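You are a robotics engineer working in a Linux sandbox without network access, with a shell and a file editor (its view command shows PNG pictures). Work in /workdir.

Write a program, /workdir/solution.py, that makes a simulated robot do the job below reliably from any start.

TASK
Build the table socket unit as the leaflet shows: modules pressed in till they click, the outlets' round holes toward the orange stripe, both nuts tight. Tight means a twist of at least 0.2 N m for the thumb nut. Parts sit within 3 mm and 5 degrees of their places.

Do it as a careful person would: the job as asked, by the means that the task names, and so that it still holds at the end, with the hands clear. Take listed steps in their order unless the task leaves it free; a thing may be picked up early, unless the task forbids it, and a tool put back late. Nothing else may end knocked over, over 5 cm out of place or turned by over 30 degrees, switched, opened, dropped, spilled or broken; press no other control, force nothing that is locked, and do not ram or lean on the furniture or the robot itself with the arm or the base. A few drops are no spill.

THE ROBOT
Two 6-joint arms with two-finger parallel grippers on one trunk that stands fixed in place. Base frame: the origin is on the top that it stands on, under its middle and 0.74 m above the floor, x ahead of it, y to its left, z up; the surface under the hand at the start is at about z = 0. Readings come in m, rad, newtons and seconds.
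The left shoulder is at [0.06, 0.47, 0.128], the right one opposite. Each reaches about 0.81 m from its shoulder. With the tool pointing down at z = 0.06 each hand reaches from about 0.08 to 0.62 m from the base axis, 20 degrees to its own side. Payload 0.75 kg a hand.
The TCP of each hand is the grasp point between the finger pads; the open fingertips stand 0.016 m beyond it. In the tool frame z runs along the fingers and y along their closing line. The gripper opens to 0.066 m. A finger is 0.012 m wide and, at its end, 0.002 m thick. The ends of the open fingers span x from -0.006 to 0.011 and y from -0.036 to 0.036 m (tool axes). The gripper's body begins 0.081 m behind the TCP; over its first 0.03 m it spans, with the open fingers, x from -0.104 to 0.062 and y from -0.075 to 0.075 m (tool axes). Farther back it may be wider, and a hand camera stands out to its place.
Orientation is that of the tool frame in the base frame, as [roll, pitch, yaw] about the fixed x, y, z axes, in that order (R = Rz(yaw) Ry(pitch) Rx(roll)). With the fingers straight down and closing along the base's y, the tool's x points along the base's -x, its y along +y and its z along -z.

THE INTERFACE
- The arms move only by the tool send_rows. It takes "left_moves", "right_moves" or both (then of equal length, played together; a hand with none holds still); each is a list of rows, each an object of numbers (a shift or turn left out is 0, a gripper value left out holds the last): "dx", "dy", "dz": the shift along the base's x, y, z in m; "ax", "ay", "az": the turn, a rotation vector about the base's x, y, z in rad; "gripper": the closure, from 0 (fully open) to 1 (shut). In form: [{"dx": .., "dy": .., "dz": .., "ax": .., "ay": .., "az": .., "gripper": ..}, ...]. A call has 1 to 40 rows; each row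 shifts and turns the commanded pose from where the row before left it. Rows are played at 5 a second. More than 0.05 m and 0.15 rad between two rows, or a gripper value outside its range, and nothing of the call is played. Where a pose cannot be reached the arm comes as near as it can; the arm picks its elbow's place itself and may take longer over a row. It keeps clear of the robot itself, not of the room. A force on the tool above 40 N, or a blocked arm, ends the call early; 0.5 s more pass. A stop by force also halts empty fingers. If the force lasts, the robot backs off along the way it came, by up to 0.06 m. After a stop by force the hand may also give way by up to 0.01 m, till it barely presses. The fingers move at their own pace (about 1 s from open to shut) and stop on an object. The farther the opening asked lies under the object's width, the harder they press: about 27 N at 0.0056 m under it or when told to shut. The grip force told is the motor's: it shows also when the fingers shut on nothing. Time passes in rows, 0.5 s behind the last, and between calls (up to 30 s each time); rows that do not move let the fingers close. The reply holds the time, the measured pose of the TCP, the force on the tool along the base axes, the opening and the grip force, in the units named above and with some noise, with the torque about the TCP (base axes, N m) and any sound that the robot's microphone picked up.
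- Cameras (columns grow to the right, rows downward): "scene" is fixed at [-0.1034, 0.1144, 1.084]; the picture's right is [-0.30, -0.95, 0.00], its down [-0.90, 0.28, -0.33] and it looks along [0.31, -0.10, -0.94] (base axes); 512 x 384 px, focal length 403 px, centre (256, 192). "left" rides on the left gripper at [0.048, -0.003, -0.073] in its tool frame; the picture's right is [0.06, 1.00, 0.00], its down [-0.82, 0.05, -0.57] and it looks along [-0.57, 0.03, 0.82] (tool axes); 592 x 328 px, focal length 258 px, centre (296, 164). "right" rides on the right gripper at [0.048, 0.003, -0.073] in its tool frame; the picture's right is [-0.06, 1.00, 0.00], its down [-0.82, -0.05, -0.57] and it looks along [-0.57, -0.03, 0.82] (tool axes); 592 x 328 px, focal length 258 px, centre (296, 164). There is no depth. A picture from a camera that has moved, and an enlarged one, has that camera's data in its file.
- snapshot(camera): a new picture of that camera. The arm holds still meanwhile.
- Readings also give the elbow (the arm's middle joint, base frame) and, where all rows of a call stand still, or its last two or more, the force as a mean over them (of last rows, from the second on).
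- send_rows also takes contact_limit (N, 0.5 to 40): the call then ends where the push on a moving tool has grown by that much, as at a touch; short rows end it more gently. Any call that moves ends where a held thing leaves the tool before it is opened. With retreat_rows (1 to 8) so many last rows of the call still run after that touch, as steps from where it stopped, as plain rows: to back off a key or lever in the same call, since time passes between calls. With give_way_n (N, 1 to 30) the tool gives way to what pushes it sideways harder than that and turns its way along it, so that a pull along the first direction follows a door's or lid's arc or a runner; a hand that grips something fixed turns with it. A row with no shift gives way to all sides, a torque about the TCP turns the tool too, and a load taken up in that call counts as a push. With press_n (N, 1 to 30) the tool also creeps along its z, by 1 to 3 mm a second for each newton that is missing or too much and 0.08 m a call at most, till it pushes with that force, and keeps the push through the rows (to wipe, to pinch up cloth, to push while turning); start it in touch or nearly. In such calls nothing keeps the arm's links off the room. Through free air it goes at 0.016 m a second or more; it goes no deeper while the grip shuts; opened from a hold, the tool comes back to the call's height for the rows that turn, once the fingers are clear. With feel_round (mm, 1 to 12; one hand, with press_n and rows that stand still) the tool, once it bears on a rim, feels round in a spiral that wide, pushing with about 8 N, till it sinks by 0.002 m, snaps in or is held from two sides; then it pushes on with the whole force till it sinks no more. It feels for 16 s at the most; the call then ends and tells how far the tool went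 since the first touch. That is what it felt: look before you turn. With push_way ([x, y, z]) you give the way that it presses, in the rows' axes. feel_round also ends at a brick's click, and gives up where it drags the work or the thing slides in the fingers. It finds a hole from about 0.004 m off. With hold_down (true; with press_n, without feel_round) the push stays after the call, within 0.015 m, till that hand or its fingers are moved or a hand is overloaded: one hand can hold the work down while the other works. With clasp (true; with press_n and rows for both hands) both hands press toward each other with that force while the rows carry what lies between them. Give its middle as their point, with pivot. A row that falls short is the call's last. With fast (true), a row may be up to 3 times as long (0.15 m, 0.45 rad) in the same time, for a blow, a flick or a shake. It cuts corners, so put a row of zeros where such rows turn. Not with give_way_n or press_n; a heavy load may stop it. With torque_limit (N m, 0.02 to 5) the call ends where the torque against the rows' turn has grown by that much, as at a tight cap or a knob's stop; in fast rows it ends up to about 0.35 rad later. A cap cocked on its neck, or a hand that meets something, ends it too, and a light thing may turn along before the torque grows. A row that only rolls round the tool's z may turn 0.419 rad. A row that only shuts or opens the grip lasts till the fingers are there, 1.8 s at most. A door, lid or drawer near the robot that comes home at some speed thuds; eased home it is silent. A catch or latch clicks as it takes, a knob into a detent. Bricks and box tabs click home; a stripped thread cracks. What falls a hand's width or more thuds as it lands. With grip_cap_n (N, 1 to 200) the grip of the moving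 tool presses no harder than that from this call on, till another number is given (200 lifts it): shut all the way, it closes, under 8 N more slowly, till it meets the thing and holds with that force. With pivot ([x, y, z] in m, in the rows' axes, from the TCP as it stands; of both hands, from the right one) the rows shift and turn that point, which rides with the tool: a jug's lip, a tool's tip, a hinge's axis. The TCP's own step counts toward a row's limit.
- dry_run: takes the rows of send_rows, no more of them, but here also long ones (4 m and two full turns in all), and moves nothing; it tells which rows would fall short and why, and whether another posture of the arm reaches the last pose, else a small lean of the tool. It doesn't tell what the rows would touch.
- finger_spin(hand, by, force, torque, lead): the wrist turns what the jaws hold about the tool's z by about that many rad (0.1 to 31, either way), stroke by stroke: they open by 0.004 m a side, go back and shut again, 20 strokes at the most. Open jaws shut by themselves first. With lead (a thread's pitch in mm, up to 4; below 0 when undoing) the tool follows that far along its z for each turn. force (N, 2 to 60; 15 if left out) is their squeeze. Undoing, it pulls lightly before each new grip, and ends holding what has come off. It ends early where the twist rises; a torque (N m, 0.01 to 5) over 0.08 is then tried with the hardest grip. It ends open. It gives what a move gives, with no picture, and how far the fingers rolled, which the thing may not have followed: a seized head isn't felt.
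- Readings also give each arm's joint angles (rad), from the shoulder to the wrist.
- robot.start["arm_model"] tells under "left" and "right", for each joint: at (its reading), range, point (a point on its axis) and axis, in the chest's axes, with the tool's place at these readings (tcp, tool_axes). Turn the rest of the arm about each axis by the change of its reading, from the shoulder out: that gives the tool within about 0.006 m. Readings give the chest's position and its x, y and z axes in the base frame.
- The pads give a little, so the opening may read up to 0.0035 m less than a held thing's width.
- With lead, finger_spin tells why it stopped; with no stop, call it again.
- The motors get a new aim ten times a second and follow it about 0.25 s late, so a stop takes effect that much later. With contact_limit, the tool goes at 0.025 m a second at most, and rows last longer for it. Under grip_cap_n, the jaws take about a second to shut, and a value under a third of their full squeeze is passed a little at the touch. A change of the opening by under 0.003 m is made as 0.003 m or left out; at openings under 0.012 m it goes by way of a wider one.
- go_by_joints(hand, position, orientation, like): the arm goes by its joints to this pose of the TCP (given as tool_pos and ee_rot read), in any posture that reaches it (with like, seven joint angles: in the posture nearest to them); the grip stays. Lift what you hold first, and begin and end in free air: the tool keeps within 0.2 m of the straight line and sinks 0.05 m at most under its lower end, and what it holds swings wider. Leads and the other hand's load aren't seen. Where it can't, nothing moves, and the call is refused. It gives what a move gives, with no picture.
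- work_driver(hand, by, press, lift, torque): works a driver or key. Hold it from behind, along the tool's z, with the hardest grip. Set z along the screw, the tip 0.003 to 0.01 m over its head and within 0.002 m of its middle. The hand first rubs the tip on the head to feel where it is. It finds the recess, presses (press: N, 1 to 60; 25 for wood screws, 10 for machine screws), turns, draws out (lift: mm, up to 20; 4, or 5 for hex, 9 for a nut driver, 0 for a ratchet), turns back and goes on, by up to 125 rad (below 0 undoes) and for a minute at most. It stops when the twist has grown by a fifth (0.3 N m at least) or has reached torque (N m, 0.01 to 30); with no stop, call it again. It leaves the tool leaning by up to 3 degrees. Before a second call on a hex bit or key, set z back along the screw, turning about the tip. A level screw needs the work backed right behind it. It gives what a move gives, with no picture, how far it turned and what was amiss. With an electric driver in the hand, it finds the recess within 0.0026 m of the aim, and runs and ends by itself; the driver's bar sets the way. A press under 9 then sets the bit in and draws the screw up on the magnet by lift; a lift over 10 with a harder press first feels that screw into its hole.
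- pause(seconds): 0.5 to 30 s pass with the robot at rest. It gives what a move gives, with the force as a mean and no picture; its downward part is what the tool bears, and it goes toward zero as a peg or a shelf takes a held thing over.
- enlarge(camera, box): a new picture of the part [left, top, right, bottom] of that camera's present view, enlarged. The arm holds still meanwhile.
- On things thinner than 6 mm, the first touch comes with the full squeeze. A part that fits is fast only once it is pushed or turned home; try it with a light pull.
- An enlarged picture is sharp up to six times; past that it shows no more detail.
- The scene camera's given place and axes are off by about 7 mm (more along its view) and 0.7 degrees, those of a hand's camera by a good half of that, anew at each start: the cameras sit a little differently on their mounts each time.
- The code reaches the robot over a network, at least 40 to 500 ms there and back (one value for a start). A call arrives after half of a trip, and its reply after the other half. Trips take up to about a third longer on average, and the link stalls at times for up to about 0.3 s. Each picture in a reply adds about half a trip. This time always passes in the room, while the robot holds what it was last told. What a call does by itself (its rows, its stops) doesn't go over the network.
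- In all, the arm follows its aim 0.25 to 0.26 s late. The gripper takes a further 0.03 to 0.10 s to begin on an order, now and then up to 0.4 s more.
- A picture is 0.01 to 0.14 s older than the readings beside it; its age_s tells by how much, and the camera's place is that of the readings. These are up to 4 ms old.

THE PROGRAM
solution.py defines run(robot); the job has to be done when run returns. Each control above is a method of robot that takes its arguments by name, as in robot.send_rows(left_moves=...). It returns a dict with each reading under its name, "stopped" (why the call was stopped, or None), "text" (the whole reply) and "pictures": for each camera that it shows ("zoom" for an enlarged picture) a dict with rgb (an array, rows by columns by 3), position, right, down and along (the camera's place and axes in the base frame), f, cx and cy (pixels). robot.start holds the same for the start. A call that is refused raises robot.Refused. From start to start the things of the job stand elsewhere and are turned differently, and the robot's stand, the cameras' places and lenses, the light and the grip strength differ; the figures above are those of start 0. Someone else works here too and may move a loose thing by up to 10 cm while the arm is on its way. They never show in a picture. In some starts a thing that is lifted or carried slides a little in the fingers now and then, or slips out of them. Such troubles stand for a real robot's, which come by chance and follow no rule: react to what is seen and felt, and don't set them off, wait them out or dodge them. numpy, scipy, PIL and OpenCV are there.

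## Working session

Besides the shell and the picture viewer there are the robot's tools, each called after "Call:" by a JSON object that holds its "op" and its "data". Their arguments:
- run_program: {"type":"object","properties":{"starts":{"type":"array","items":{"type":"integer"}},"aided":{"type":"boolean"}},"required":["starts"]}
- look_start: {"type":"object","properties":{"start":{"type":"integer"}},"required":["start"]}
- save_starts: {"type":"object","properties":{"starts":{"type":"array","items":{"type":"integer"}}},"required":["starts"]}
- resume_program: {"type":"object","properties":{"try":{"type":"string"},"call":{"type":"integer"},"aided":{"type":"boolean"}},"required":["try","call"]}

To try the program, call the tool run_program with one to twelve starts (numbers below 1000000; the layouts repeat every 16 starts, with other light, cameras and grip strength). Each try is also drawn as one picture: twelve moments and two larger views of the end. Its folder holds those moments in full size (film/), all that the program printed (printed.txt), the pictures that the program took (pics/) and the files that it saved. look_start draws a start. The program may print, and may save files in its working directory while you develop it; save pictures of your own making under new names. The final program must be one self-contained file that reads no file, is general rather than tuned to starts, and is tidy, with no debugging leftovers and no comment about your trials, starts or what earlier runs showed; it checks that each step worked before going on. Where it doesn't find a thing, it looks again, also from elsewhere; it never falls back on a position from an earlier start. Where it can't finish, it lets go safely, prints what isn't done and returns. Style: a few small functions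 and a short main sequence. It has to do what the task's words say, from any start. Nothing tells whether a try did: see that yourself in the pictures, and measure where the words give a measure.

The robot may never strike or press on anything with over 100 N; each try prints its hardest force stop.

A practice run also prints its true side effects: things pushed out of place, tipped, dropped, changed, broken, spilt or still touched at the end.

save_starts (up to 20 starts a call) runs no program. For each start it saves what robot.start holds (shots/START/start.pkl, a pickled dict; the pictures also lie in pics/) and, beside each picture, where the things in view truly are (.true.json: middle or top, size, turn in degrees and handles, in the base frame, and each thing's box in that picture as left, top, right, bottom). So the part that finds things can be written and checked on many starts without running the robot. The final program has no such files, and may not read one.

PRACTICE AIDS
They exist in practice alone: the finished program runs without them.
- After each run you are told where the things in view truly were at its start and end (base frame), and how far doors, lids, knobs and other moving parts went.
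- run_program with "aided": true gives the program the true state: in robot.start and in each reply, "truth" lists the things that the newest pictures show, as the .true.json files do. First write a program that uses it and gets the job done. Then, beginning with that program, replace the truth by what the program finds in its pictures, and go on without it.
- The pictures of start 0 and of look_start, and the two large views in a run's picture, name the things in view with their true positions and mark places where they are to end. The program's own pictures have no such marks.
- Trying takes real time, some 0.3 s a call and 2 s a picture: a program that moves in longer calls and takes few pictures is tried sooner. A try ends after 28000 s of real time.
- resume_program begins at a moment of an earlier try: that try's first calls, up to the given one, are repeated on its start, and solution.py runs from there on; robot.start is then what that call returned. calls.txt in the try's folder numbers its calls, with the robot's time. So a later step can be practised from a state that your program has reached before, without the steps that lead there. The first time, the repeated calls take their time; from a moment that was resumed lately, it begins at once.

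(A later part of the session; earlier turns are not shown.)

```bash
cd /workdir && cat src/c_view.py src/d_arm.py
```

```text
# ---------------------------------------------------------------- seeing

DIRECTIONS = 16
FINGER_RIM = np.array([(-42, 10, -80), (-3, -0.8, 17), (9, -0.8, 17), (9, 2.5, 17), (22.5, 14, -30), (22.5, 90, -30),
                       (-42, 120, -80)]) * MM


class View:
    """A picture of a hand's camera, with its pose and the part that the fingers leave free."""

    def __init__(self, picture, camera, tool, opening):
        self.rgb, self.camera, self.tool = picture["rgb"], camera, tool
        self.focal, self.centre = picture["f"], np.array([picture["cx"], picture["cy"]]) - 0.5
        self.size = np.array(self.rgb.shape[1::-1])
        self.smooth = cv2.GaussianBlur(self.rgb.astype(np.float32), (0, 0), 0.8)
        self.free = np.zeros(self.rgb.shape[:2], np.uint8)
        self.free[3:-3, 3:-3] = 1
        for side in (-1, 1) if opening is not None else ():
            rim = self.pixels(apply(tool, (FINGER_RIM + [0, opening / 2, 0]) * [1, side, 1]))
            cv2.fillPoly(self.free, [rim.astype(np.int32)], 0)

    @cached_property
    def distances(self):
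        """Distance to the nearest edge for each direction: with its light side, then regardless."""
        image = np.sqrt(cv2.GaussianBlur(self.smooth, (0, 0), 0.7) + 4)
        slopes = [cv2.Sobel(image, cv2.CV_32F, *order) for order in ((1, 0), (0, 1))]
        channel = np.hypot(*slopes).argmax(2)[..., None]
        dx, dy = (np.take_along_axis(slope, channel, 2)[..., 0] for slope in slopes)
        edge = cv2.Canny((dx * 100).astype(np.int16), (dy * 100).astype(np.int16), 50, 90, L2gradient=True) > 0
        direction = np.arctan2(dy, dx) / (2 * pi) * DIRECTIONS
        near = [edge & (abs((direction - k + DIRECTIONS / 2) % DIRECTIONS - DIRECTIONS / 2) < 1)
                for k in range(DIRECTIONS)]
        maps = np.array([cv2.distanceTransform(np.uint8(~found), cv2.DIST_L2, 3) for found in near])
        return np.concatenate([maps, np.minimum(maps, np.roll(maps, DIRECTIONS // 2, 0))])

    def pixels(self, points):
        local = apply(inv(self.camera), points)
        return local[..., :2] / np.maximum(local[..., 2:], MM) * self.focal + self.centre

    def on_level(self, pixels, height):
        """Where the rays through these pixels come down to a height."""
        rays = np.c_[(pixels - self.centre) / self.focal, np.ones(len(pixels))] @ self.camera[:3, :3].T
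        return self.camera[:3, 3] + rays * (height - self.camera[2, 3]) / np.minimum(rays[:, 2:], -0.01)

    def index(self, pixels):
        column, row = np.moveaxis(np.clip(pixels + 0.5, 0, self.size - 1).astype(int), -1, 0)
        return row, column

    def project(self, poses, edges):
        """Pixels of edge samples, and their normals toward the lighter side."""
        local = inv(self.camera) @ poses
        points = apply(local, edges[:, :3])
        tangents = edges[:, 3:6] @ np.swapaxes(local[..., :3, :3], -1, -2)
        flat = points[..., :2] / np.maximum(points[..., 2:], MM)
        along = tangents[..., :2] - flat * tangents[..., 2:]
        return flat * self.focal + self.centre, along[..., ::-1] * [1, -1]

    def visible(self, pose, shape, solids=()):
        """The edge samples that neither the fingers, nor the thing itself, nor other solids hide."""
        points = apply(pose, shape.edges[:, :3])
        seen = self.free[self.index(self.pixels(points))] > 0
        for solid, depth in [(pose @ own, shape.edges[:, 7]) for own in shape.solids] + [(other, 1) for other in solids]:
            eye = apply(inv(solid), self.camera[None, :3, 3])
            rays = apply(inv(solid), points) - eye + 1e-12
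            low, high = np.sort([(-1 - eye) / rays, (1 - eye) / rays], 0)
            seen &= low.max(1) > np.minimum(high.min(1), depth)
        edges = shape.edges[seen]
        edges[:, 3:6] *= np.sign((inv(pose) @ self.camera)[2, 3] - edges[:, 2:3])
        return edges

    def mismatch(self, poses, edges, reach):
        """For each pose, how far the edges lie from like ones in the picture, from 0 to 1."""
        pixels, normals = self.project(poses, edges)
        direction = np.round(np.arctan2(normals[..., 1], normals[..., 0]) / (2 * pi) * DIRECTIONS).astype(int)
        where = self.index(pixels)
        distance = self.distances[(direction % DIRECTIONS + DIRECTIONS * (edges[:, 6] == EITHER), *where)]
        return (np.where(self.free[where], np.minimum(distance / reach, 1), 0.7).sum(-1) + 1) / (len(edges) + 1)

    def match(self, pose, edges, reach):
        """The picture's edge next to each sample: its pixel, its normal and whether there is one."""
        pixels, normals = self.project(pose, edges)
        normals /= norm(normals, axis=1, keepdims=True) + 1e-12
        offsets = np.arange(-reach - 1, reach + 1.1, 0.25)
        line = np.float32(pixels[:, None] + offsets[:, None] * normals[:, None])
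        colours = cv2.remap(self.smooth, line[..., 0], line[..., 1], cv2.INTER_LINEAR, borderMode=cv2.BORDER_REPLICATE)
        slope, offsets = colours[:, 4:] - colours[:, :-4], offsets[2:-2]
        rising = slope.max(2) + slope.min(2) >= 0
        strength = norm(slope, axis=2) * (rising | (edges[:, 6:7] == EITHER))
        best = (strength * np.exp(-0.5 * (offsets / reach) ** 2)).argmax(1)
        weight = np.exp(-0.5 * (offsets - offsets[best, None]) ** 2) * strength ** 4 + 1e-9
        offset = (weight * offsets).sum(1) / weight.sum(1)
        found = (strength[np.arange(len(best)), best] > 4) & (abs(offsets[best]) < reach)
        return pixels + offset[:, None] * normals, normals, found


def search(view, shape, guess, sigma, solids=(), rounds=12, count=300):
    """Cross-entropy search for the pose, near a guess, at which a shape's edges meet the picture's."""
    mean, covariance = np.zeros(6), np.diag(sigma ** 2)
    scale = view.focal / norm(guess[:3, 3] - view.camera[:3, 3])
    for reach in np.geomspace(np.clip(2 * scale * sigma[:3].max(), 4, 16), 2.5, rounds):
        edges = view.visible(guess @ pose_of(mean), shape, solids)
        if len(edges) < 8:
            break
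        tries = RANDOM.multivariate_normal(mean, covariance, count)
        tries[0] = mean
        cost = view.mismatch(guess @ pose_of(tries), edges[::1 + len(edges) // 250], reach)
        best = tries[np.argsort(cost + 0.002 * ((tries / sigma) ** 2).sum(1))[:count // 10]]
        moved, mean = best.mean(0) - mean, best.mean(0)
        covariance = 1.2 * np.cov(best.T) + 0.15 * np.outer(moved, moved) + 0.1 * covariance
    return guess @ pose_of(mean)


def refine(view, shape, pose, guess, sigma, solids=()):
    """Fits a pose to a fraction of a pixel. Its score is about the share of the edges that were found."""
    offset, score = vector_of(inv(guess) @ pose) / sigma, 0.0
    for reach in (4, 3, 2, 2):
        edges = view.visible(pose, shape, solids)
        if len(edges) < 8:
            return pose, 0.0
        pixels, normals, found = view.match(pose, edges, reach)

        def misses(x):
            miss = ((view.project(guess @ pose_of(x * sigma), edges)[0] - pixels) * normals).sum(1)[found]
            return np.r_[np.sign(miss) * np.sqrt(np.log1p((5 * miss / reach) ** 2)), x]

        result = least_squares(misses, offset, max_nfev=20)
        offset, score = result.x, (abs(result.fun[:-6]) < 1.4).sum() / (len(edges) + 0.05 * len(shape.edges))
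        pose = guess @ pose_of(offset * sigma)
    return pose, score


def fit(view, shape, guess, sigma, solids=()):
    return refine(view, shape, search(view, shape, guess, sigma, solids), guess, sigma, solids)


def best_fit(view, shape, guesses, sigma, solids=()):
    return max((fit(view, shape, guess, sigma, solids) for guess in guesses), key=lambda found: found[1])


def fit_grid(view, shape, guess, solids=()):
    """Fits the housing or the plate, and makes sure that it is not a bay off."""
    sigma = spread(10, 4)
    pose, _ = fit(view, shape, guess, sigma, solids)
    others = [pose @ shift(x, y) for x, y in product((0, -PITCH, PITCH), repeat=2) if x or y]
    others.sort(key=lambda other: view.mismatch(other, view.visible(other, shape, solids), 3))
    fits = [refine(view, shape, other, other, sigma, solids) for other in [pose] + others[:3]]
    return max(fits, key=lambda found: found[1] + 0.04 * (found is fits[0]))


def orange(view, pose):
    """How orange the picture is where a housing in this pose has its stripe."""
    where = view.index(view.pixels(apply(pose, np.linspace((-95, -56, 0), (95, -56, 0), 40) * MM)))
    red, _, blue = view.smooth[where].T
    return np.sort((red - blue) * view.free[where])[-12:].mean()


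def scan(view, shape, height, tilt=0.0):
    """Poses of a large flat shape anywhere in the work area, the likeliest first."""
    edges = shape.edges[abs(shape.edges[:, 2]) < MM][::3]
    grid = np.mgrid[0.1:0.53:0.012, -0.24:0.25:0.012, height:1:1, 0:1, 0:1, 0:2 * pi:0.12].reshape(6, -1).T
    reach = 0.01 * view.focal / apply(inv(view.camera), grid[:, :3])[:, 2:].clip(0.1)
    parts = np.array_split(np.arange(len(grid)), 40)
    cost = np.concatenate([view.mismatch(pose_of(grid[part]) @ turn(x=tilt), edges, reach[part]) for part in parts])
    for _ in range(8):
        best = grid[cost.argmin()]
        cost[norm((grid - best) / [0.04, 0.04, 1, 1, 1, 0.3], axis=1) < 1] = 1
        yield pose_of(best) @ turn(x=tilt)


# ---------------------------------------------------------------- moving

JOINT_LOW = np.array([-2.9, -1.5, 0.3, -2.9, 0.3, -2.9])
JOINT_HIGH = np.array([2.9, 1.35, 2.8, 2.9, 2.1, 2.9])
ELBOW_CRANK = 0.196                                       # the upper arm's angle to the line shoulder - elbow
HAND_CORNERS = np.array([*product((-104, -20, 62), (-75, 0, 75), (-81, -111)), (75, 0, -60), (0, 0, -200)]) * MM
STIFFNESS = np.array([200, 250, 300, 80, 80, 80])        # of the joints, in N m per rad
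WALL_Y, WORK_TOP, CARRY_HEIGHT = -0.59, 0.05, 0.125
MAST_RADIUS, FOOT_RADIUS, FOOT_TOP = 0.04, 0.092, 0.182   # the camera's mast and the arm's own foot
LEANS = radians([0, 8, -8, 15, -15, 22, -22, 29, -29, 36, -36])
FULL_OPENING, FINGERTIPS = 66 * MM, shift(x=3.3 * MM, z=16 * MM)
ROW_KEYS = ("dx", "dy", "dz", "ax", "ay", "az")


def camera_pose(picture):
    pose = shift(*picture["position"])
    pose[:3, :3] = Rotation.from_matrix(np.array([picture[k] for k in ("right", "down", "along")]).T).as_matrix()
    return pose


class Arm:
    """One arm with its gripper and camera. Poses in and out are true ones, not the motors' readings."""

    def __init__(self, robot, side):
        self.robot, self.side, self.outward = robot, side, 1 if side == "left" else -1
        model = robot.start["arm_model"][side]
        joints = np.array([*np.array(model["point"])[[1, 3, 5]], model["tcp"]]) + robot.start["chest position"]
        self.shoulder, self.links = joints[0], norm(np.diff(joints, axis=0), axis=1)
        self.zero, self.lag, self.leaflet = np.zeros(6), np.zeros(6), (0.5, 0.0)
        self.load = None                                  # kind and pose in the tool frame of what it holds
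        self.read(robot.start)
        self.mount = self.rough_mount = inv(self.pose) @ camera_pose(robot.start["pictures"][side])

    def forward(self, q):
        upper, fore, hand = self.links
        return (shift(*self.shoulder) @ turn(z=q[0]) @ turn(y=q[1]) @ shift(z=upper) @ turn(y=q[2])
                @ pose_of([0, 0, fore, 0, 0, q[3]]) @ turn(y=q[4]) @ pose_of([0, 0, hand, 0, 0, q[5]]))

    def inverse(self, pose):
        """Joint angles for a tool pose, with the elbow up; the arm stretched where it is too far."""
        upper, fore, hand = self.links
        x, y, z = wrist = pose[:3, 3] - hand * pose[:3, 2] - self.shoulder
        elbow = np.arccos(np.clip((wrist @ wrist - upper ** 2 - fore ** 2) / (2 * upper * fore), -1, 1))
        waist = np.arctan2(y, x)
        shoulder = np.arctan2(np.hypot(x, y), z) - np.arctan2(fore * np.sin(elbow), upper + fore * np.cos(elbow))
        rest = inv(turn(z=waist) @ turn(y=shoulder + elbow)) @ pose
        return np.array([waist, shoulder, elbow, np.arctan2(rest[1, 2], rest[0, 2]), tilt_of(rest),
                         np.arctan2(rest[2, 1], -rest[2, 0])])

    def slack(self, q):
        """How far friction keeps each joint behind its command; at the shoulder it grows with the reach."""
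        reach = self.links[0] * np.sin(q[1]) + self.links[1] * np.sin(q[1] + q[2])
        return np.array([1.6, 26 * reach, 5.5, 1.8, 1.5, 1.5]) * 1e-3

    def wall_room(self, q):
        """Room between the wall and the elbow, which swings back when the hand works near the shoulder."""
        behind = self.links[0] * np.sin(ELBOW_CRANK - q[1]) + 0.02
        return self.shoulder[1] - behind * np.sin(q[0]) - 0.05 * np.cos(q[0]) - WALL_Y

    def strain(self, pose):
        """How cramped a tool pose is: 0 with room all round, 1 at a joint's end or against something."""
        q, (x, y, z) = self.inverse(pose), apply(pose, HAND_CORNERS).T
        gaps = [self.wall_room(q), y.min() - WALL_Y, z.min() - WORK_TOP, np.hypot(x, y).min() - MAST_RADIUS,
                np.maximum(np.hypot(x - self.shoulder[0], y - self.shoulder[1]) - FOOT_RADIUS, z - FOOT_TOP).min(),
                np.maximum(self.leaflet[0] + 0.7 * z - x, abs(y - self.leaflet[1]) - 0.3).min()]
        room = np.r_[np.minimum(q - JOINT_LOW, JOINT_HIGH - q) / 0.25, np.array(gaps) / 0.02]
        return (np.maximum(1 - room, 0) ** 2).sum()

    def aim(self, point, distance, lean=None, roll=0.0):
        """A pose with the fingers pointing at a point; if no lean is given, the least that is easy."""
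        if lean is None:
            poses = [self.aim(point, distance, lean, roll) for lean in LEANS]
            return poses[np.argmin([self.strain(pose) + lean ** 2 for pose, lean in zip(poses, LEANS)])]
        outward = np.arctan2(*(point - self.shoulder)[1::-1])
        return shift(*point) @ turn(z=outward) @ turn(y=pi - lean) @ pose_of([0, 0, -distance, 0, 0, roll])

    def overlook(self, x, aside, z, lean):
        """A pose over this arm's side of the table with the camera looking ahead."""
        return shift(x, aside * self.outward, z) @ turn(y=pi - lean)

    def read(self, reply):
        pose = shift(*reply[self.side + "_tool_pos"])
        pose[:3, :3] = Rotation.from_euler("xyz", reply[self.side + "_ee_rot"]).as_matrix()
        self.q, self.opening = self.inverse(pose), reply[self.side + "_width"]
        self.force = np.array(reply[self.side + "_ft_force"])
        return reply

    @property
    def pose(self):
        return self.forward(self.q + self.zero)

    def look(self, at_fingers=False):
        picture = self.robot.snapshot(camera=self.side)["pictures"][self.side]
        return View(picture, self.pose @ self.mount, self.pose, None if at_fingers else self.opening)

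    def zoom(self, view, point):
        """An enlarged view round a point."""
        half = view.size // 5
        middle = np.clip(view.pixels(point[None])[0], half, view.size - half).astype(int)
        reply = self.robot.enlarge(camera=self.side, box=np.r_[middle - half, middle + half].tolist())
        return View(reply["pictures"]["zoom"], view.camera, view.tool, self.opening)

    def send(self, rows, **options):
        reply = self.read(self.robot.send_rows(**{self.side + "_moves": rows}, **options))
        if reply["stopped"]:
            self.lag = np.zeros(6)
            if not options or "left the tool" in reply["stopped"]:
                raise Trouble(reply["stopped"])
        return reply

    def follow(self, path, rest=1):
        """Goes through true joint angles, each command leading its joint by the friction's lag."""
        previous, command, rows = self.q, self.forward(self.q + self.lag), []
        for q in np.array(path) - self.zero:
            self.lag = np.where(abs(q - previous) > 3e-4, np.sign(q - previous) * self.slack(q), self.lag)
            step = step_between(command, self.forward(q + self.lag))
            count = int(max(norm(step[:3]) / 0.049, norm(step[3:]) / 0.148)) + 1
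            rows += [dict(zip(ROW_KEYS, (step / count).tolist()))] * count
            previous, command = q, self.forward(q + self.lag)
        rows += [{}] * rest
        return "\n".join(self.send(rows[first:first + 40])["text"] for first in range(0, len(rows), 40))

    def straight(self, goal, speed):
        start = self.pose
        step = vector_of(inv(start) @ goal)
        count = int(max(norm(step[:3]) / speed, norm(step[3:]) / 0.5) * 5) + 1
        return [self.inverse(start @ pose_of(step * k / count)) for k in range(count + 1)]

    def line(self, goal, speed=0.1):
        self.follow(self.straight(goal, speed)[1:])

    def swing(self, goal):
        """Goes up to the carrying height, across by the joints and down to a pose."""
        start, end = self.q + self.zero, self.inverse(goal)
        count = int(max(abs(end - start).max() / 0.11, norm(step_between(self.pose, goal)[:3]) / 0.035)) + 1
        path = []
        for pose in map(self.forward, np.linspace(start, end, count + 1)):
            pose = shift(z=max(0, CARRY_HEIGHT - pose[2, 3])) @ pose
            while self.wall_room(self.inverse(pose)) < 0.01:
                pose = shift(x=2 * MM) @ pose
            path.append(self.inverse(pose))
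        self.follow(path + [end], rest=2)

    def push(self, goal, force):
        """Goes to a pose, bears on it with a force and comes back; gives the robot's report."""
        path = self.straight(goal, 0.03)
        tips = [(self.forward(path[-1] + step) @ FINGERTIPS)[:3, 3] for step in np.eye(7, 6, -1) * 1e-4]
        lead = (np.array(tips[1:]) - tips[0]) / 1e-4 @ force / STIFFNESS
        path += [path[-1] + lead * share for share in (0.25, 0.5, 0.75, 1, 1, 1)]
        return self.follow(path + path[::-2])

    def feel_in(self, way, force, radius):
        """Presses what it holds along a way and feels round for the opening."""
        reply = self.send([{}] * 2, press_n=force, push_way=way.tolist(), feel_round=radius)
        if not reply["stopped"]:
            self.send([dict(zip(ROW_KEYS, (way * MM).tolist()))] * 8, contact_limit=0.5)

    def spin(self, angle, torque):
        """Screws down what lies between the fingers, and ends with them open."""
        self.load, self.lag = None, np.zeros(6)
        self.read(self.robot.finger_spin(hand=self.side, by=float(angle), lead=THREAD_PITCH, torque=torque))

    def twist(self, torque):
        """Grips and turns a little, up to a torque; gives the most that the wrist felt."""
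        axis, felt = self.pose[:3, 2], []
        self.grip(0)
        while len(felt) < 8 and max(felt, default=0) < torque:
            reply = self.send([dict(zip(ROW_KEYS[3:], (0.02 * axis).tolist())), {}, {}])
            felt.append(-axis @ reply[self.side + "_wrist_torque"])
        log("   twist", np.array(felt))
        return max(felt)

    def grip(self, opening):
        self.send([{"gripper": float(np.clip(1 - opening / FULL_OPENING, 0, 1))}])

    def let_go(self, margin):
        self.load = None
        self.grip(self.opening + margin)
```

```bash
cd /workdir && cat src/e_calib.py src/f_parts.py src/g_bench.py
```

```text
def calibrate(sightings, housing):
    """Finds the joints' zeros and the cameras' aim from views of the housing.

    A sighting is an arm, its joint readings and the housing's pose in the frame of its camera.
    Gives the housing's pose and whether the sightings agree on it.
    """
    arms = list(dict.fromkeys(arm for arm, _, _ in sightings))
    sigma = np.r_[radians([1, 1.5, 1.5, 3, 3, 3]), spread(0.3, 0.4)]

    def unpack(x):
        return {arm: (own[:6], FINGERTIPS @ pose_of(own[6:]) @ inv(FINGERTIPS) @ arm.rough_mount)
                for arm, own in zip(arms, x[6:].reshape(-1, 12) * sigma)}

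    def misses(x):
        models, pose = unpack(x), housing @ pose_of(x[:6] * spread(10, 3))
        errors = [vector_of(inv(pose) @ arm.forward(q + models[arm][0]) @ models[arm][1] @ seen) / spread(0.7, 0.25)
                  for arm, q, seen in sightings]
        return np.r_[np.arcsinh(np.ravel(errors)), x[6:]]

    result = least_squares(misses, np.zeros(6 + 12 * len(arms)))
    for arm, model in unpack(result.x).items():
        arm.zero, arm.mount = model
    log("calibrated", len(sightings), abs(result.fun).max())
    return housing @ pose_of(result.x[:6] * spread(10, 3)), abs(result.fun).max() < 3


# ---------------------------------------------------------------- finding the small parts

HUES = {"fuse": (0, 14), "video": (50, 16), "network": (145, 35), "charger": (225, 25), "audio": (265, 28)}
TOP_HEIGHT = {**dict.fromkeys(MODULES, 0.045), "nut": 0.027}
FACES = pose_of(np.c_[np.zeros((24, 3)), Rotation.create_group("O").as_rotvec()])     # the ways to lay a cube down
TILTS = [turn()] + [turn(0.4 * np.cos(a), 0.4 * np.sin(a)) for a in np.arange(6) * pi / 3]
MAP_X, MAP_Y = np.mgrid[0.04:0.57:0.002, -0.56:0.56:0.002]


def disc(radius):
    return cv2.getStructuringElement(cv2.MORPH_ELLIPSE, (2 * radius + 1,) * 2)


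def spots(view, kind):
    """Places in a view that look like a kind of part, the likeliest first."""
    points = np.dstack([MAP_X, MAP_Y, np.full_like(MAP_X, TOP_HEIGHT[kind] - 0.006)])
    pixels = np.float32(view.pixels(points))
    free = view.free[view.index(pixels)] > 0
    top_view = cv2.remap(view.smooth, pixels[..., 0], pixels[..., 1], cv2.INTER_LINEAR)
    hue, saturation, value = cv2.split(cv2.cvtColor(top_view, cv2.COLOR_RGB2HSV))
    if kind == "nut":
        around = cv2.morphologyEx(value * free, cv2.MORPH_CLOSE, disc(13))
        likeness = cv2.blur(np.float32(free & (value < 0.5 * around) & (saturation < 0.6)), (11, 11))
    elif kind == "outlet":
        light = top_view.min(2) * free
        around = cv2.morphologyEx(light, cv2.MORPH_CLOSE, disc(4))
        white = cv2.blur(np.float32((saturation < 0.35) & (light > 0.7 * np.percentile(light[free], 80))), (17, 17))
        likeness = (6 * cv2.blur(np.float32(free & (light < 0.65 * around)), (15, 15))).clip(0, 1) * white
    else:
        middle, width = HUES[kind]
        coloured = (abs((hue - middle + 180) % 360 - 180) < width) & (saturation > 0.4) & (value > 50)
        likeness = cv2.blur(np.float32(free & coloured), (21, 21))
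    likeness = cv2.GaussianBlur(likeness, (0, 0), 3)
    peaks = (likeness == cv2.dilate(likeness, disc(12))) & (likeness > 0.25)
    return [np.r_[point[:2], TOP_HEIGHT[kind]] for point in points[peaks][np.argsort(-likeness[peaks])]]


def about_middle(kind, turns):
    return shift(z=-HEIGHT[kind] / 2) @ turns @ shift(z=HEIGHT[kind] / 2)


def right_way(view, kind, pose, solids=()):
    """Of the poses with the same outline, the one that the marks speak for; with its score."""
    marks = Shape([MARKS[kind].edges], SHAPES[kind].solids)

    def evidence(found):
        edges = view.visible(found[0], marks, solids)
        return 1 - view.mismatch(found[0], edges, 3) if len(edges) > 8 else 0.4 * found[1]

    variants = pose @ about_middle(kind, FACES[abs(FACES[:, 2, 2]) > 0.5])
    return max((refine(view, SHAPES[kind], guess, guess, spread(4, 8), solids) for guess in variants), key=evidence)


def fit_part(view, kind, point, solids=(), fallen=False):
    """The pose and score of a module or nut near a point. A fallen one may lie on any face, and higher up."""
    shape, ray = SHAPES[kind], view.camera[:3, 3] - point
    grid = np.mgrid[-0.009:0.01:0.003, -0.009:0.01:0.003, 0:1].reshape(3, -1).T
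    points = np.vstack([point + grid + ray * rise / ray[2] for rise in ((0, 0.02, 0.045) if fallen else (0,))])
    shifts, guesses = pose_of(np.c_[points, np.zeros_like(points)]), []
    faces = about_middle(kind, FACES[(FACES[:, 2, 2] > 0.5) | fallen])
    for tilt, yaw, face in product(TILTS, np.arange(7) * pi / 14, faces):
        poses = shifts @ tilt @ turn(z=yaw) @ face
        edges = view.visible(poses[len(grid) // 2], shape)
        cost = view.mismatch(poses, edges[::2], 0.004 * view.focal / norm(ray))
        guesses.append((cost.min() + 0.05 * tilt_of(tilt), poses[cost.argmin()]))
    guesses = [pose for _, pose in sorted(guesses, key=lambda guess: guess[0])[:12 if fallen else 4]]
    return right_way(view, kind, best_fit(view, shape, guesses, spread(4, 7), solids)[0], solids)

# ---------------------------------------------------------------- what is where

GOOD, FAIR = 0.7, 0.5                # scores from which a fit is believed: anywhere, and where it is expected
SURVEY = [(0.23, 0.29, 0.24, -0.35), (0.33, 0.18, 0.25, -0.1), (0.33, 0.38, 0.25, -0.25)]   # x, |y|, z, lean
MIDDLE = [(0.18, 0.05, 0.24, -0.15), (0.28, 0.08, 0.24, -0.1), (0.22, 0.18, 0.24, -0.2), (0.14, 0.1, 0.24, -0.2)]
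PARKED = (0.3, 0.45, 0.25, -0.25)
CALIBRATION = [(0.03, 0.14, 0.1, 1.1), (0.02, 0.12, 0.5, 0), (0.06, 0.12, 0.05, -1.2), (0, 0.11, 0.4, 2.4)]


def gap(points, solids):
    """The least distance from points to solids."""
    solids = np.array(solids)
    beyond = np.maximum(abs(apply(inv(solids), points)) - 1, 0) * norm(solids[:, None, :3, :3], axis=2)
    return norm(beyond, axis=2).min()


def distance(pose, other):
    return norm((pose - other)[:3, 3])


class Bench:
    """The two arms and what is known of the kit."""

    def __init__(self, robot):
        self.robot, self.arms = robot, [Arm(robot, side) for side in ("left", "right")]
        self.housing = self.plate = self.board_top = None
        self.doubt = 0.0          # grows with failures, and makes for other choices
        self.fitted = []          # kind and pose in the housing's frame of what is built in
        self.loose = []           # kind, pose and score of the modules and nuts lying about

    @property
    def unit(self):
        """The shape of the housing with all that is built into it."""
        return sum((SHAPES[kind].at(place) for kind, place in self.fitted), HOUSING)

    def obstacles(self, but=None):
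        things = [(self.unit, self.housing), (PLATE, self.plate)] + [(SHAPES[part[0]], part[1]) for part in self.loose]
        return [pose @ solid for shape, pose in things if pose is not None and pose is not but for solid in shape.solids]

    def move(self, arm, goal):
        """Brings one arm to a pose, with the other one out of its way."""
        for other in self.arms:
            if other is not arm and other.pose[1, 3] * other.outward < 0.35 + max(0, goal[1, 3] * other.outward) / 2:
                other.swing(other.overlook(*PARKED))
        arm.swing(goal)

    def view_from(self, arm, goal):
        self.move(arm, goal)
        return arm.look()

    def nearest_arm(self, pose):
        return min(self.arms, key=lambda arm: norm(arm.shoulder - pose[:3, 3]))

    def find_housing(self, arm):
        """Looks over the middle of the table for the housing; gives the view that shows it."""
        for place in MIDDLE:
            view = self.view_from(arm, arm.overlook(*place))
            for guess in scan(view, self.unit, 0.047):
                pose, score = fit_grid(view, self.unit, guess, load_solids(arm))
                if score > FAIR:
                    ways = [(pose, score), fit_grid(view, self.unit, pose @ turn(z=pi), load_solids(arm))]
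                    pose, score = max(ways, key=lambda way: way[1] + orange(view, way[0]) / 400)
                    log("   stripe", orange(view, pose), orange(view, pose @ turn(z=pi)), round(score, 2))
                if score > GOOD - 0.1 * bool(self.fitted):
                    self.housing = pose
                    return view
        raise Trouble("the housing is not to be seen")

    def find_plate(self):
        """Looks for the plate: flat on the board, on the housing, or leaning on it."""
        solids = self.unit.at(self.housing).solids
        for place, arm in zip(MIDDLE * 2, [self.arms[1]] * 4 + [self.arms[0]] * 4):
            view = self.view_from(arm, arm.overlook(*place))
            lies = (scan(view, PLATE, *lie) for lie in ((0.024, 0), (0.064, 0), (0.045, 0.35)))
            for guess in chain([] if self.plate is None else [self.plate], *lies):
                pose, score = fit_grid(view, PLATE, guess, solids)
                if score > GOOD:
                    log("   plate", show(pose), round(score, 2))
                    self.plate = pose
                    return pose
        raise Trouble("the plate is not to be seen")

    def housing_in(self, view, solids):
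        """Measures the housing anew; tells whether it is still about where it was."""
        pose, score = fit_grid(view, self.unit, self.housing, solids)
        log("   H", show(inv(self.housing) @ pose), round(score, 2))
        if score < FAIR or distance(pose, self.housing) > 0.02:
            return False
        self.housing = pose
        return True

    def find_fingers(self, arm):
        """Corrects the camera's place on the hand by where it sees the fingertips."""
        for place in SURVEY[::-1] * 2:
            self.move(arm, arm.overlook(*place))
            view = arm.look(at_fingers=True)
            tool, score = best_fit(view, fingertips(arm.opening), [view.tool] * 4, spread(3, 0.3))
            if score > 0.75:
                arm.mount = arm.rough_mount = inv(tool) @ view.camera
                return
        raise Trouble(f"the {arm.side} camera does not show the fingertips")

    def sight_housing(self, arm):
        """Views of the housing from several postures of an arm, for its calibration."""
        view = self.find_housing(arm)
        sightings = [(arm, arm.q, inv(view.camera) @ self.housing)]
        for aside, back, lean, roll in CALIBRATION:
            point = self.housing[:3, 3] + [0, aside * arm.outward, -0.01]
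            view = self.view_from(arm, arm.aim(point, back, lean, -roll * arm.outward))
            pose, score = fit_grid(view, self.unit, self.housing)
            if score > GOOD:
                sightings.append((arm, arm.q, inv(view.camera) @ pose))
        return sightings

    def get_bearings(self):
        """Calibrates both arms on the housing, and finds the plate."""
        for arm in self.arms:
            arm.grip(FULL_OPENING)
            self.find_fingers(arm)
        for _ in range(3):
            left, right = map(self.sight_housing, self.arms)
            self.housing, agree = calibrate(left + right, self.housing)
            if agree and min(len(left), len(right)) >= 4:
                break
        self.board_top = self.find_plate()[2, 3] - 0.015
        for arm in self.arms:
            arm.leaflet = self.plate[:2, 3] + [0.08, 0]

    def note_parts(self, view, kinds, near=None, fallen=False):
        """Adds the parts that a view shows to the loose ones; of two in one place the likelier stays."""
        taken = [pose @ block(0, 0, 40, 280, 125, 80) for pose in (self.housing, self.plate) if pose is not None]
        built_in, leaflet = [self.housing @ place for _, place in self.fitted], self.arms[0].leaflet
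        for kind in kinds:
            for point in spots(view, kind):
                if (gap(point[None], taken) < 0.008 and not fallen or near is not None and norm(point - near) > 0.15
                        or point[0] > leaflet[0] + 0.01 and abs(point[1] - leaflet[1]) < 0.25):
                    continue
                pose, score = fit_part(view, kind, point, self.unit.at(self.housing).solids, fallen)
                rivals = [part for part in self.loose if norm((part[1] - pose)[:2, 3]) < 0.033]
                if (score > GOOD - 0.1 * (kind == "nut") and all(score > rival[2] for rival in rivals)
                        and all(distance(pose, other) > 0.012 for other in built_in)):
                    self.loose = [part for part in self.loose if not any(part is rival for rival in rivals)]
                    self.loose.append((kind, pose, score))

    def survey(self):
        self.loose = []
        for arm in self.arms[::-1]:
            for place in SURVEY:
                self.note_parts(self.view_from(arm, arm.overlook(*place)), [*MODULES, "nut"])

    def forget(self, pose):
        self.loose = [part for part in self.loose if part[1] is not pose]

    def look_for(self, kind, view, near=None):
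        """The pose of a part that a view shows and that was not noted before, if any."""
        others = list(self.loose)
        for fallen in (False, True):
            self.note_parts(view, [kind], near, fallen)
            fresh = [part[1] for part in self.loose if not any(part is other for other in others)]
            if fresh:
                return min(fresh, key=lambda pose: 0 if near is None else norm(pose[:3, 3] - near))

    def find(self, kind, wanted_at):
        """The pose of a loose part from close by; the table is searched anew where it isn't as noted."""
        for _ in range(3):
            for pose in sorted((part[1] for part in self.loose if part[0] == kind), key=lambda p: distance(p, wanted_at)):
                arm, point = self.nearest_arm(pose), pose[:3, 3]
                self.forget(pose)
                for back, roll in ((0.075, 0), (0.15, arm.outward), (0.15, -arm.outward)):
                    found = self.look_for(kind, self.view_from(arm, arm.aim(point, back, roll=roll)), point)
                    if found is not None:
                        return found
            self.survey()
            for arm, place in product(self.arms, SURVEY + MIDDLE[:2]):
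                if all(part[0] != kind for part in self.loose):
                    self.look_for(kind, self.view_from(arm, arm.overlook(*place)))
        raise Trouble(f"no loose {kind} is to be seen")


def load_solids(arm):
    return SHAPES[arm.load[0]].at(arm.pose @ arm.load[1]).solids if arm.load else []
```

```bash
cd /workdir && cat src/h_handle.py src/i_job.py src/y_dev.py src/z_main.py; cat dev/lg.sh dev/tv.py
```

```text
# ---------------------------------------------------------------- taking a part and setting it down

PAD, NUT_PAD = shift(x=3 * MM, z=11 * MM), shift(z=11 * MM)     # where the fingers bear; a nut is held on the axis
GRIP_DEPTH = {**dict.fromkeys(MODULES, 8 * MM), "nut": 7 * MM, "plate": -9 * MM}      # of the pads, under its top
FINGER_POINTS = np.array([(x, side * y, z) for side in (-1, 1) for y, z, xs in
                          ((1, 16, (-2, 8)), (6, -4, (-10, 14)), (11, -24, (-18, 20))) for x in xs]) * MM


def places_for(kind, place):
    """The poses that count as one and the same place."""
    return [place @ turn(z=2 * pi * k / SYMMETRY[kind]) for k in range(SYMMETRY[kind])]


def crowding(tool, opening, solids):
    points = FINGER_POINTS + np.outer(np.sign(FINGER_POINTS[:, 1]), [0, opening / 2, 0])
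    return max(0, 1 - gap(apply(tool, points), solids) / 0.006) ** 2


def placing_strain(arm, target, grasp):
    return arm.strain(target @ grasp) + arm.strain(shift(z=0.04) @ target @ grasp)


def grasps(kind, pose):
    """Tool poses in a part's frame that take it from above; each with the roll of the part onto its side."""
    pad = NUT_PAD if kind == "nut" else PAD
    for yaw, roll in product(np.arange(0, 2 * pi, {"plate": pi, "nut": pi / 6}.get(kind, pi / 2)), (0, 1, 2, -1)):
        face = shift(z=-HEIGHT[kind] / 2) @ turn(z=yaw) @ turn(y=roll * pi / 2)
        if tilt_of(pose @ face) < radians(50):
            top = (WIDTH if roll % 2 else HEIGHT)[kind] / 2
            for lean in LEANS:
                yield face @ shift(z=top - GRIP_DEPTH[kind]) @ turn(y=pi + lean) @ inv(pad), lean, roll


def plan_grasp(bench, kind, pose, place):
    """The arm, grasp and opening that take a part with most room, and whether it can then go straight in."""
    solids, options = bench.obstacles(but=pose), []
    for arm, (grasp, lean, roll) in product(bench.arms, grasps(kind, pose)):
        cost = arm.strain(pose @ grasp) + arm.strain(pose @ grasp @ shift(z=-0.045)) + RANDOM.random() * bench.doubt
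        if cost < 3:
            crowded, margin = min((crowding(pose @ grasp, WIDTH[kind] + margin, solids) + extra, margin)
                                  for margin, extra in ((0.014, 0), (0.007, 0.15)))
            direct = np.inf if roll or kind == "nut" and lean else lean ** 2 + min(
                placing_strain(arm, bench.housing @ same, grasp) for same in places_for(kind, place))
            by_rest = 2 + lean ** 2 + (roll != 0) * (tilt_of(DOWN @ grasp) if roll != 2 else 1 - abs(lean)) * 4
            options.append((cost + crowded + min(direct, by_rest), arm, grasp, margin, direct < by_rest))
    if not options:
        raise Trouble(f"the {kind} lies out of reach")
    log("plan", kind, round(min(options, key=lambda option: option[0])[0], 2))
    return min(options, key=lambda option: option[0])[1:]


def check_load(arm):
    """Measures the held part, which between the fingers can only slide and pivot; gives the view."""
    (kind, held), view = arm.load, arm.look()
    sigma = np.kron(np.eye(2), abs(held[:3, :3].T)) @ spread([3, 0.4, 3], [0.7, 6, 0.7])
    sigma[5] += radians(10) * (kind == "nut")
    pose, score = best_fit(view, SHAPES[kind], [view.tool @ shift(z=z) @ held for z in (0, 0, 0.004, 0.008)], sigma)
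    log("   held", show(inv(view.tool @ held) @ pose), round(score, 2), arm.opening)
    if score < FAIR - 0.1 * (kind == "plate") or arm.opening < WIDTH[kind] / 2:
        raise Trouble(f"the {kind} is not in the hand as it should be")
    arm.load = kind, inv(view.tool) @ pose
    return view


def look_closer(bench, kind, noted):
    """Looks at a nut, or at the end of a part on its side, to tell how it lies."""
    arm, middle, axis = bench.nearest_arm(noted), (noted @ shift(z=-HEIGHT[kind] / 2))[:3, 3], noted[:3, 2]
    if abs(axis[2]) < 0.7:
        ends = [shift(*middle) @ turn(z=np.arctan2(axis[1], axis[0]) + a) @ turn(y=pi - 0.35) @ shift(z=-0.07)
                for a in (0, pi)]
        bench.move(arm, min(ends, key=arm.strain))
    view = arm.look()
    if kind == "nut":
        view = arm.zoom(view, middle)
    guesses = [shift(*middle) @ tilt @ shift(*-middle) @ noted for tilt in TILTS]
    pose, score = right_way(view, kind, best_fit(view, SHAPES[kind], guesses, spread(3, 7))[0])
    log("   closer", show(noted), show(pose), round(score, 2))
    bench.forget(noted)
    bench.loose.append((kind, pose, score))
    return pose


def take(bench, arm, kind, noted, grasp, margin):
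    """Looks at a part from just over it, takes it and checks how it sits in the hand."""
    view = bench.view_from(arm, noted @ grasp @ shift(z=-0.045))
    pose, score = best_fit(view, SHAPES[kind], [noted] * 4, spread(4, 3), bench.unit.at(bench.housing).solids)
    log("   pregrasp", show(inv(noted) @ pose), round(score, 2))
    if score < FAIR:
        raise Trouble(f"the {kind} is no longer where it was")
    arm.grip(WIDTH[kind] + margin)
    arm.line(pose @ grasp @ shift(z=-0.022))
    arm.line(pose @ grasp, speed=0.05)
    bench.forget(noted)
    arm.load = kind, inv(grasp)
    arm.grip(0)
    arm.line(shift(z=0.04) @ arm.pose)
    check_load(arm)


def resting_pose(bench, arm, near):
    """The tool's pose for leaving its load on a free spot of the board, as upright as can be."""
    (kind, held), solids, options = arm.load, bench.obstacles(), []
    for x, y in product(np.arange(0.25, 0.44, 0.045), np.arange(-0.33, 0.34, 0.03)):
        room = gap(np.array([[x, y, 0.02]]), solids)
        options.append((40 * max(0, 0.075 - room) + norm([x, y] - near[:2]) + arm.strain(arm.aim([x, y, 0.04], 0)), x, y))
    free, options = sorted(options)[:4], []
    for (cost, x, y), yaw, lean in product(free, np.arange(0, 2 * pi, pi / 6), LEANS):
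        middle = turn(z=yaw) @ turn(y=pi + lean) @ held @ shift(z=-HEIGHT[kind] / 2)
        tilt = tilt_of(middle)
        z = bench.board_top + (HEIGHT[kind] * abs(np.cos(tilt)) + WIDTH[kind] * np.sin(tilt)) / 2
        tool = shift(*([x, y, z] - middle[:3, 3])) @ turn(z=yaw) @ turn(y=pi + lean)
        quarters = round(tilt / (pi / 2))
        cost += 3 * quarters + 4 * (tilt - quarters * pi / 2) ** 2 + arm.strain(tool) + arm.strain(shift(z=0.04) @ tool)
        options.append((cost, tool))
    log("   rest", round(min(options, key=lambda option: option[0])[0], 2))
    return min(options, key=lambda option: option[0])[1]


def set_down(bench, arm, near):
    """Leaves the load on the board; the plate goes back to where it was taken from."""
    kind, held = arm.load
    tool = bench.plate @ inv(held) if kind == "plate" else resting_pose(bench, arm, near)
    log("   set down", show(tool), show(tool @ held))
    bench.move(arm, shift(z=0.04) @ tool)
    arm.line(shift(z=0.012) @ tool)
    arm.line(tool, speed=0.03)
    arm.let_go(0.015)
    bench.loose += [] if kind == "plate" else [(kind, tool @ held, 0)]
    arm.line(shift(z=0.04) @ tool)
    arm.grip(FULL_OPENING)


def clear_hands(bench):
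    """Empties, lifts and opens the hands. Where a load has gone, it is noted as lying under the hand."""
    for arm in bench.arms:
        if arm.load:
            arm.grip(0)
            (kind, held), point = arm.load, arm.pose[:3, 3]
            if arm.opening > WIDTH[kind] / 2:
                set_down(bench, arm, point)
            elif kind != "plate":
                bench.loose.append((kind, shift(*point[:2], 0.05), 0))
        if arm.opening < FULL_OPENING - 0.003 or arm.pose[2, 3] < 0.1:
            arm.let_go(0.004)
            arm.line(shift(z=max(0, 0.115 - arm.pose[2, 3])) @ arm.pose)
            arm.grip(FULL_OPENING)

# ---------------------------------------------------------------- building the unit

# In mm over a part's place: where it is measured on its way down, the rest of that way, and where it counts as in.
DESCENT = {**dict.fromkeys(MODULES, ((60, 38), (29, 20), 14)),
           "plate": ((48, 32, 24), (19, 12, 4, -1), 4), "nut": ((48, 23), (15, 11, 7), 12)}
STEPS = ([(kind, shift(x * MM, y * MM, MODULE_TOP * MM)) for kind, (x, y) in zip(LEAFLET, BAYS)]
         + [("plate", shift(z=PLATE_TOP * MM))] + [("nut", shift(x * MM, 0, NUT_TOP * MM)) for x in STUDS])
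TIGHT = 0.25                                              # N m, with a margin over what is asked for


def is_in(kind, offset):
    """Whether a part with this offset from its place is in its bay or on its studs."""
    return (norm(offset[:2, 3]) < 3 * MM and offset[2, 3] < DESCENT[kind][2] * MM
            and norm(vector_of(offset)[3:5 if kind == "nut" else 6]) < (0.04 if kind == "plate" else 0.13))


def load_offset(bench, arm, place):
    """Measures the load and the housing in one picture; None if the housing is not where it was."""
    view = check_load(arm)
    if bench.housing_in(view, load_solids(arm)):
        log("   at", show(inv(bench.housing @ place) @ view.tool @ arm.load[1]))
        return inv(bench.housing @ place) @ view.tool @ arm.load[1]


def lower(bench, arm, place):
    """Brings the load down into its place; tells whether it went in."""
    def over(height):
        return bench.housing @ place @ shift(z=height * MM) @ inv(arm.load[1])

    kind = arm.load[0]
    looks, rest, _ = DESCENT[kind]
    bench.move(arm, over(looks[0]))
    for height in (*looks[1:], rest[0]):
        if load_offset(bench, arm, place) is None:
            bench.find_housing(arm)
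            return False
        if arm.strain(over(0)) > 1.5 or kind == "nut" and tilt_of(DOWN @ arm.load[1]) > 0.1:
            raise Trouble(f"the {kind} has to be taken anew")
        arm.line(over(height), speed=0.03)
    for height in rest[1:]:
        arm.line(over(height), speed=0.03)
    if kind != "plate":
        arm.feel_in(-bench.housing[:3, 2], *((6, 3) if kind == "nut" else (9, 4)))
    offset = load_offset(bench, arm, place)
    return offset is not None and is_in(kind, offset)


def bring_in(bench, kind, place):
    """Gets a part into its place, by way of the board if it has to be turned or regrasped there.

    Gives the arm that is over it and the place as the part has taken it.
    """
    for _ in range(6):
        target = bench.housing @ place
        pose = bench.find_plate() if kind == "plate" else bench.find(kind, target)
        for same in places_for(kind, place):
            if is_in(kind, inv(bench.housing @ same) @ pose):
                arm = bench.nearest_arm(pose)
                bench.move(arm, arm.aim(pose[:3, 3], 0.05))
                return arm, same
        if kind == "nut" or abs(pose[2, 2]) < 0.7:
            pose = look_closer(bench, kind, pose)
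        arm, grasp, margin, direct = plan_grasp(bench, kind, pose, place)
        log(arm.side, show(inv(DOWN) @ grasp), margin, direct, show(pose))
        take(bench, arm, kind, pose, grasp, margin)
        for _ in range(3 * direct):
            same = min(places_for(kind, place), key=lambda p: placing_strain(arm, bench.housing @ p, inv(arm.load[1])))
            if lower(bench, arm, same):
                return arm, same
        set_down(bench, arm, target[:3, 3])
    raise Trouble(f"the {kind} does not go in")


def withdraw(bench, arm, margin):
    """Lets go and lifts the hand off the unit."""
    arm.let_go(margin)
    arm.line(shift(*bench.housing[:3, 2] * 0.032) @ arm.pose, speed=0.05)
    arm.grip(FULL_OPENING)


def seat_offset(bench, arm, kind, place):
    """Measures a part against its place, in which it has to be."""
    view = arm.look()
    if not bench.housing_in(view, SHAPES[kind].at(bench.housing @ place).solids):
        bench.find_housing(arm)
        raise Trouble("the housing was not where it had been")
    target, sigma = bench.housing @ place, spread([1, 1, 3], [1.5, 1.5, 10 if kind == "nut" else 1.5])
    pose, score = best_fit(view, SHAPES[kind], [target @ shift(z=z) for z in (0, 0, 0.004, 0.008)], sigma,
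                           bench.unit.at(bench.housing).solids)
    log("   seat", show(inv(target) @ pose), round(score, 2))
    if score < FAIR or not is_in(kind, inv(target) @ pose):
        raise Trouble(f"the {kind} does not sit in its place")
    return inv(target) @ pose


def press_home(bench, arm, kind, place):
    """Presses a module with the shut fingertips till it clicks."""
    if arm.load:
        withdraw(bench, arm, 0.0045)
    seat_offset(bench, arm, kind, place)
    for force in (21, 26, 31):
        top = bench.housing @ place
        goal = shift(*(top - arm.pose @ FINGERTIPS)[:3, 3]) @ arm.pose
        arm.grip(0)
        arm.line(shift(*top[:3, 2] * 0.016) @ goal, speed=0.05)
        clicked = "snap" in arm.push(goal, -force * top[:3, 2])
        arm.line(shift(*top[:3, 2] * 0.03) @ goal)
        arm.grip(FULL_OPENING)
        low = seat_offset(bench, arm, kind, place)[2, 3] < 3 * MM
        if clicked and low:
            return
    if not low:
        raise Trouble(f"the {kind} did not click")


def lay_flat(bench, arm, kind, place):
    if arm.load:
        withdraw(bench, arm, 0.012)
    seat_offset(bench, arm, kind, place)
    bench.plate = None


def tighten(bench, arm, kind, place):
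    """Spins a nut down its stud till it is on the plate and bears the twist."""
    height = 8 * MM if arm.load else seat_offset(bench, arm, kind, place)[2, 3]
    for _ in range(7):
        if not arm.load:
            grasp = shift(z=-GRIP_DEPTH[kind]) @ DOWN @ inv(NUT_PAD)
            tools = [bench.housing @ same @ shift(z=max(0, height)) @ grasp for same in places_for(kind, place)]
            tool = min(tools, key=lambda pose: abs(arm.inverse(pose)[5] - arm.q[5]))
            arm.grip(WIDTH[kind] + 0.008)
            arm.line(tool @ shift(z=-0.02))
            arm.line(tool, speed=0.04)
        arm.spin(np.clip(2 * pi * height / (THREAD_PITCH * MM), 0, 22) + 9, TIGHT + 0.03)
        twist = arm.twist(TIGHT) if height < 6 * MM else 0
        withdraw(bench, arm, 0.008)
        height = seat_offset(bench, arm, kind, place)[2, 3]
        if twist > TIGHT - 0.02 and height < 2.5 * MM:
            return
    raise Trouble("the nut does not come tight")


def install(bench, kind, place):
    """Builds in one part. After a mishap it clears the hands, looks afresh and goes on."""
    fasten = {"plate": lay_flat, "nut": tighten}.get(kind, press_home)
    for attempt in range(8):
        bench.doubt, same = 0.1 * attempt, None
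        log("=====", kind, attempt)
        try:
            clear_hands(bench)
            arm, same = bring_in(bench, kind, place)
            fasten(bench, arm, kind, same)
        except Trouble as trouble:
            print(f"{kind}: {trouble}")
            log("TROUBLE", trouble)
            if same is not None and kind != "plate":
                bench.loose.append((kind, bench.housing @ same, 0))
            continue
        bench.fitted.append((kind, same))
        bench.loose = [part for part in bench.loose if distance(part[1], bench.housing @ same) > 0.02]
        return
    raise Trouble(f"the {kind} could not be built in")
import pickle as _pk
np.set_printoptions(precision=2,suppress=True,linewidth=200)
_LOGF=[None]; _CLOCK=[0]; _VIEWS=[]
def show(T): v=vector_of(T); return np.r_[v[:3]*1e3,np.degrees(v[3:])]
def log(*a):
    if _LOGF[0]: print(f'[{_CLOCK[0]:.0f}]',*a,file=_LOGF[0],flush=True)
class Spy:
    def __init__(s,robot):
        s._r=robot; s.start=robot.start; s.Refused=robot.Refused; _LOGF[0]=open('log.txt','w'); s.n=0; s.calls=open('replies.txt','w'); s.truth={}
    def __getattr__(s,name):
        def f(**kw):
            r=getattr(s._r,name)(**kw); s.n+=1; _CLOCK[0]=r.get('clock',_CLOCK[0]); s.last=r
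            print('##',s.n,name,{k:(len(v) if 'moves' in k else v) for k,v in kw.items()},file=s.calls)
            print(r['text'],file=s.calls,flush=True)
            extra=[l for l in r['text'].split('\n') if l and not l.startswith(('left_','right_','clock','chest','left joints','right joints'))]
            if name not in('snapshot','enlarge') and extra: log('  #',s.n,name,' | '.join(extra)[:400])
            return r
        return f
_look=Arm.look
def _spy_look(self,at_fingers=False):
    v=_look(self,at_fingers)
    if _LOGF[0]:
        _VIEWS.append(dict(n=self.robot.n,side=self.side,camera=v.camera,tool=v.tool,opening=self.opening,q=self.q,f=v.focal,png=cv2.imencode('.png',v.rgb)[1]))
        with open('views.pkl','ab') as f: _pk.dump(_VIEWS.pop(),f)
    return v
Arm.look=_spy_look

def dump(bench,tag):
    _pk.dump(dict(arms={a.side:(a.zero,a.mount,a.leaflet,a.lag,a.load) for a in bench.arms},housing=bench.housing,plate=bench.plate,loose=bench.loose,fitted=bench.fitted,board_top=bench.board_top,n=bench.robot.n),open(f'state_{tag}.pkl','wb'))
def restore(robot,path):
    S=_pk.load(open(path,'rb')); now=robot.start; robot.start=_pk.load(open('/workdir/shots/1/start.pkl','rb')); bench=Bench(robot)
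    reply=robot.pause(seconds=.5)
    for a in bench.arms: a.zero,a.mount,a.leaflet,a.lag,a.load=S['arms'][a.side]; a.read(reply)
    for k in ('housing','plate','loose','fitted','board_top'): setattr(bench,k,S[k])
    return bench
_zoom=Arm.zoom
def _spy_zoom(self,view,point):
    v=_zoom(self,view,point)
    if _LOGF[0]:
        with open('views.pkl','ab') as f: _pk.dump(dict(n=self.robot.n,side=self.side,camera=v.camera,tool=v.tool,opening=self.opening,q=self.q,f=v.focal,c=v.centre+.5,png=cv2.imencode('.png',v.rgb)[1]),f)
    return v
Arm.zoom=_spy_zoom


def stand_clear(bench):
    for _ in range(3):
        try:
            clear_hands(bench)
            for arm in bench.arms:
                arm.swing(arm.overlook(*PARKED))
            return
        except Trouble as trouble:
            print(f"standing clear: {trouble}")


def run(robot):
    robot = Spy(robot)  # dev
    bench = Bench(robot)
    try:
        bench.get_bearings()
        bench.survey()
        for kind, place in STEPS:
            dump(bench, len(bench.fitted))  # dev
            install(bench, kind, place)
        print("The socket unit is built.")
    except Trouble as trouble:
        print(f"Stopped: {trouble}. Not built in: {', '.join(kind for kind, _ in STEPS[len(bench.fitted):])}.")
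    stand_clear(bench)
#!/bin/bash
# compact log: lg.sh run_dir
sed -E 's/; the commanded pose[^|]*//; s/the [a-z]* tool went since the first touch/went/; s/stops so far: [0-9]+, the hardest at [0-9]+ N( \| )?//; s/ \((left|right) hand\)//; s/it sank and bears again, or is held from two sides/SANK/; s/the force on the tool changed by as much as was asked/TOUCH/; s/the force on the tool passed its limit at ([0-9]+) N \(the readings are from after the stop\)/LIMIT \1/; s/stopped in row/row/; s/ +/ /g' $1/log.txt | grep -vE '# [0-9]+ send_rows ?$'
exec(open('/workdir/dev/core.py').read())
V=views(sys.argv[1]); ns=[int(a) for a in sys.argv[2:]] or list(V)[-4:]
ns=[list(V)[n] if n<0 else n for n in ns]
tile([draw(V[n],None,None,sc=1,mask=False) for n in ns],2,'/tmp/a.png',ns)
```

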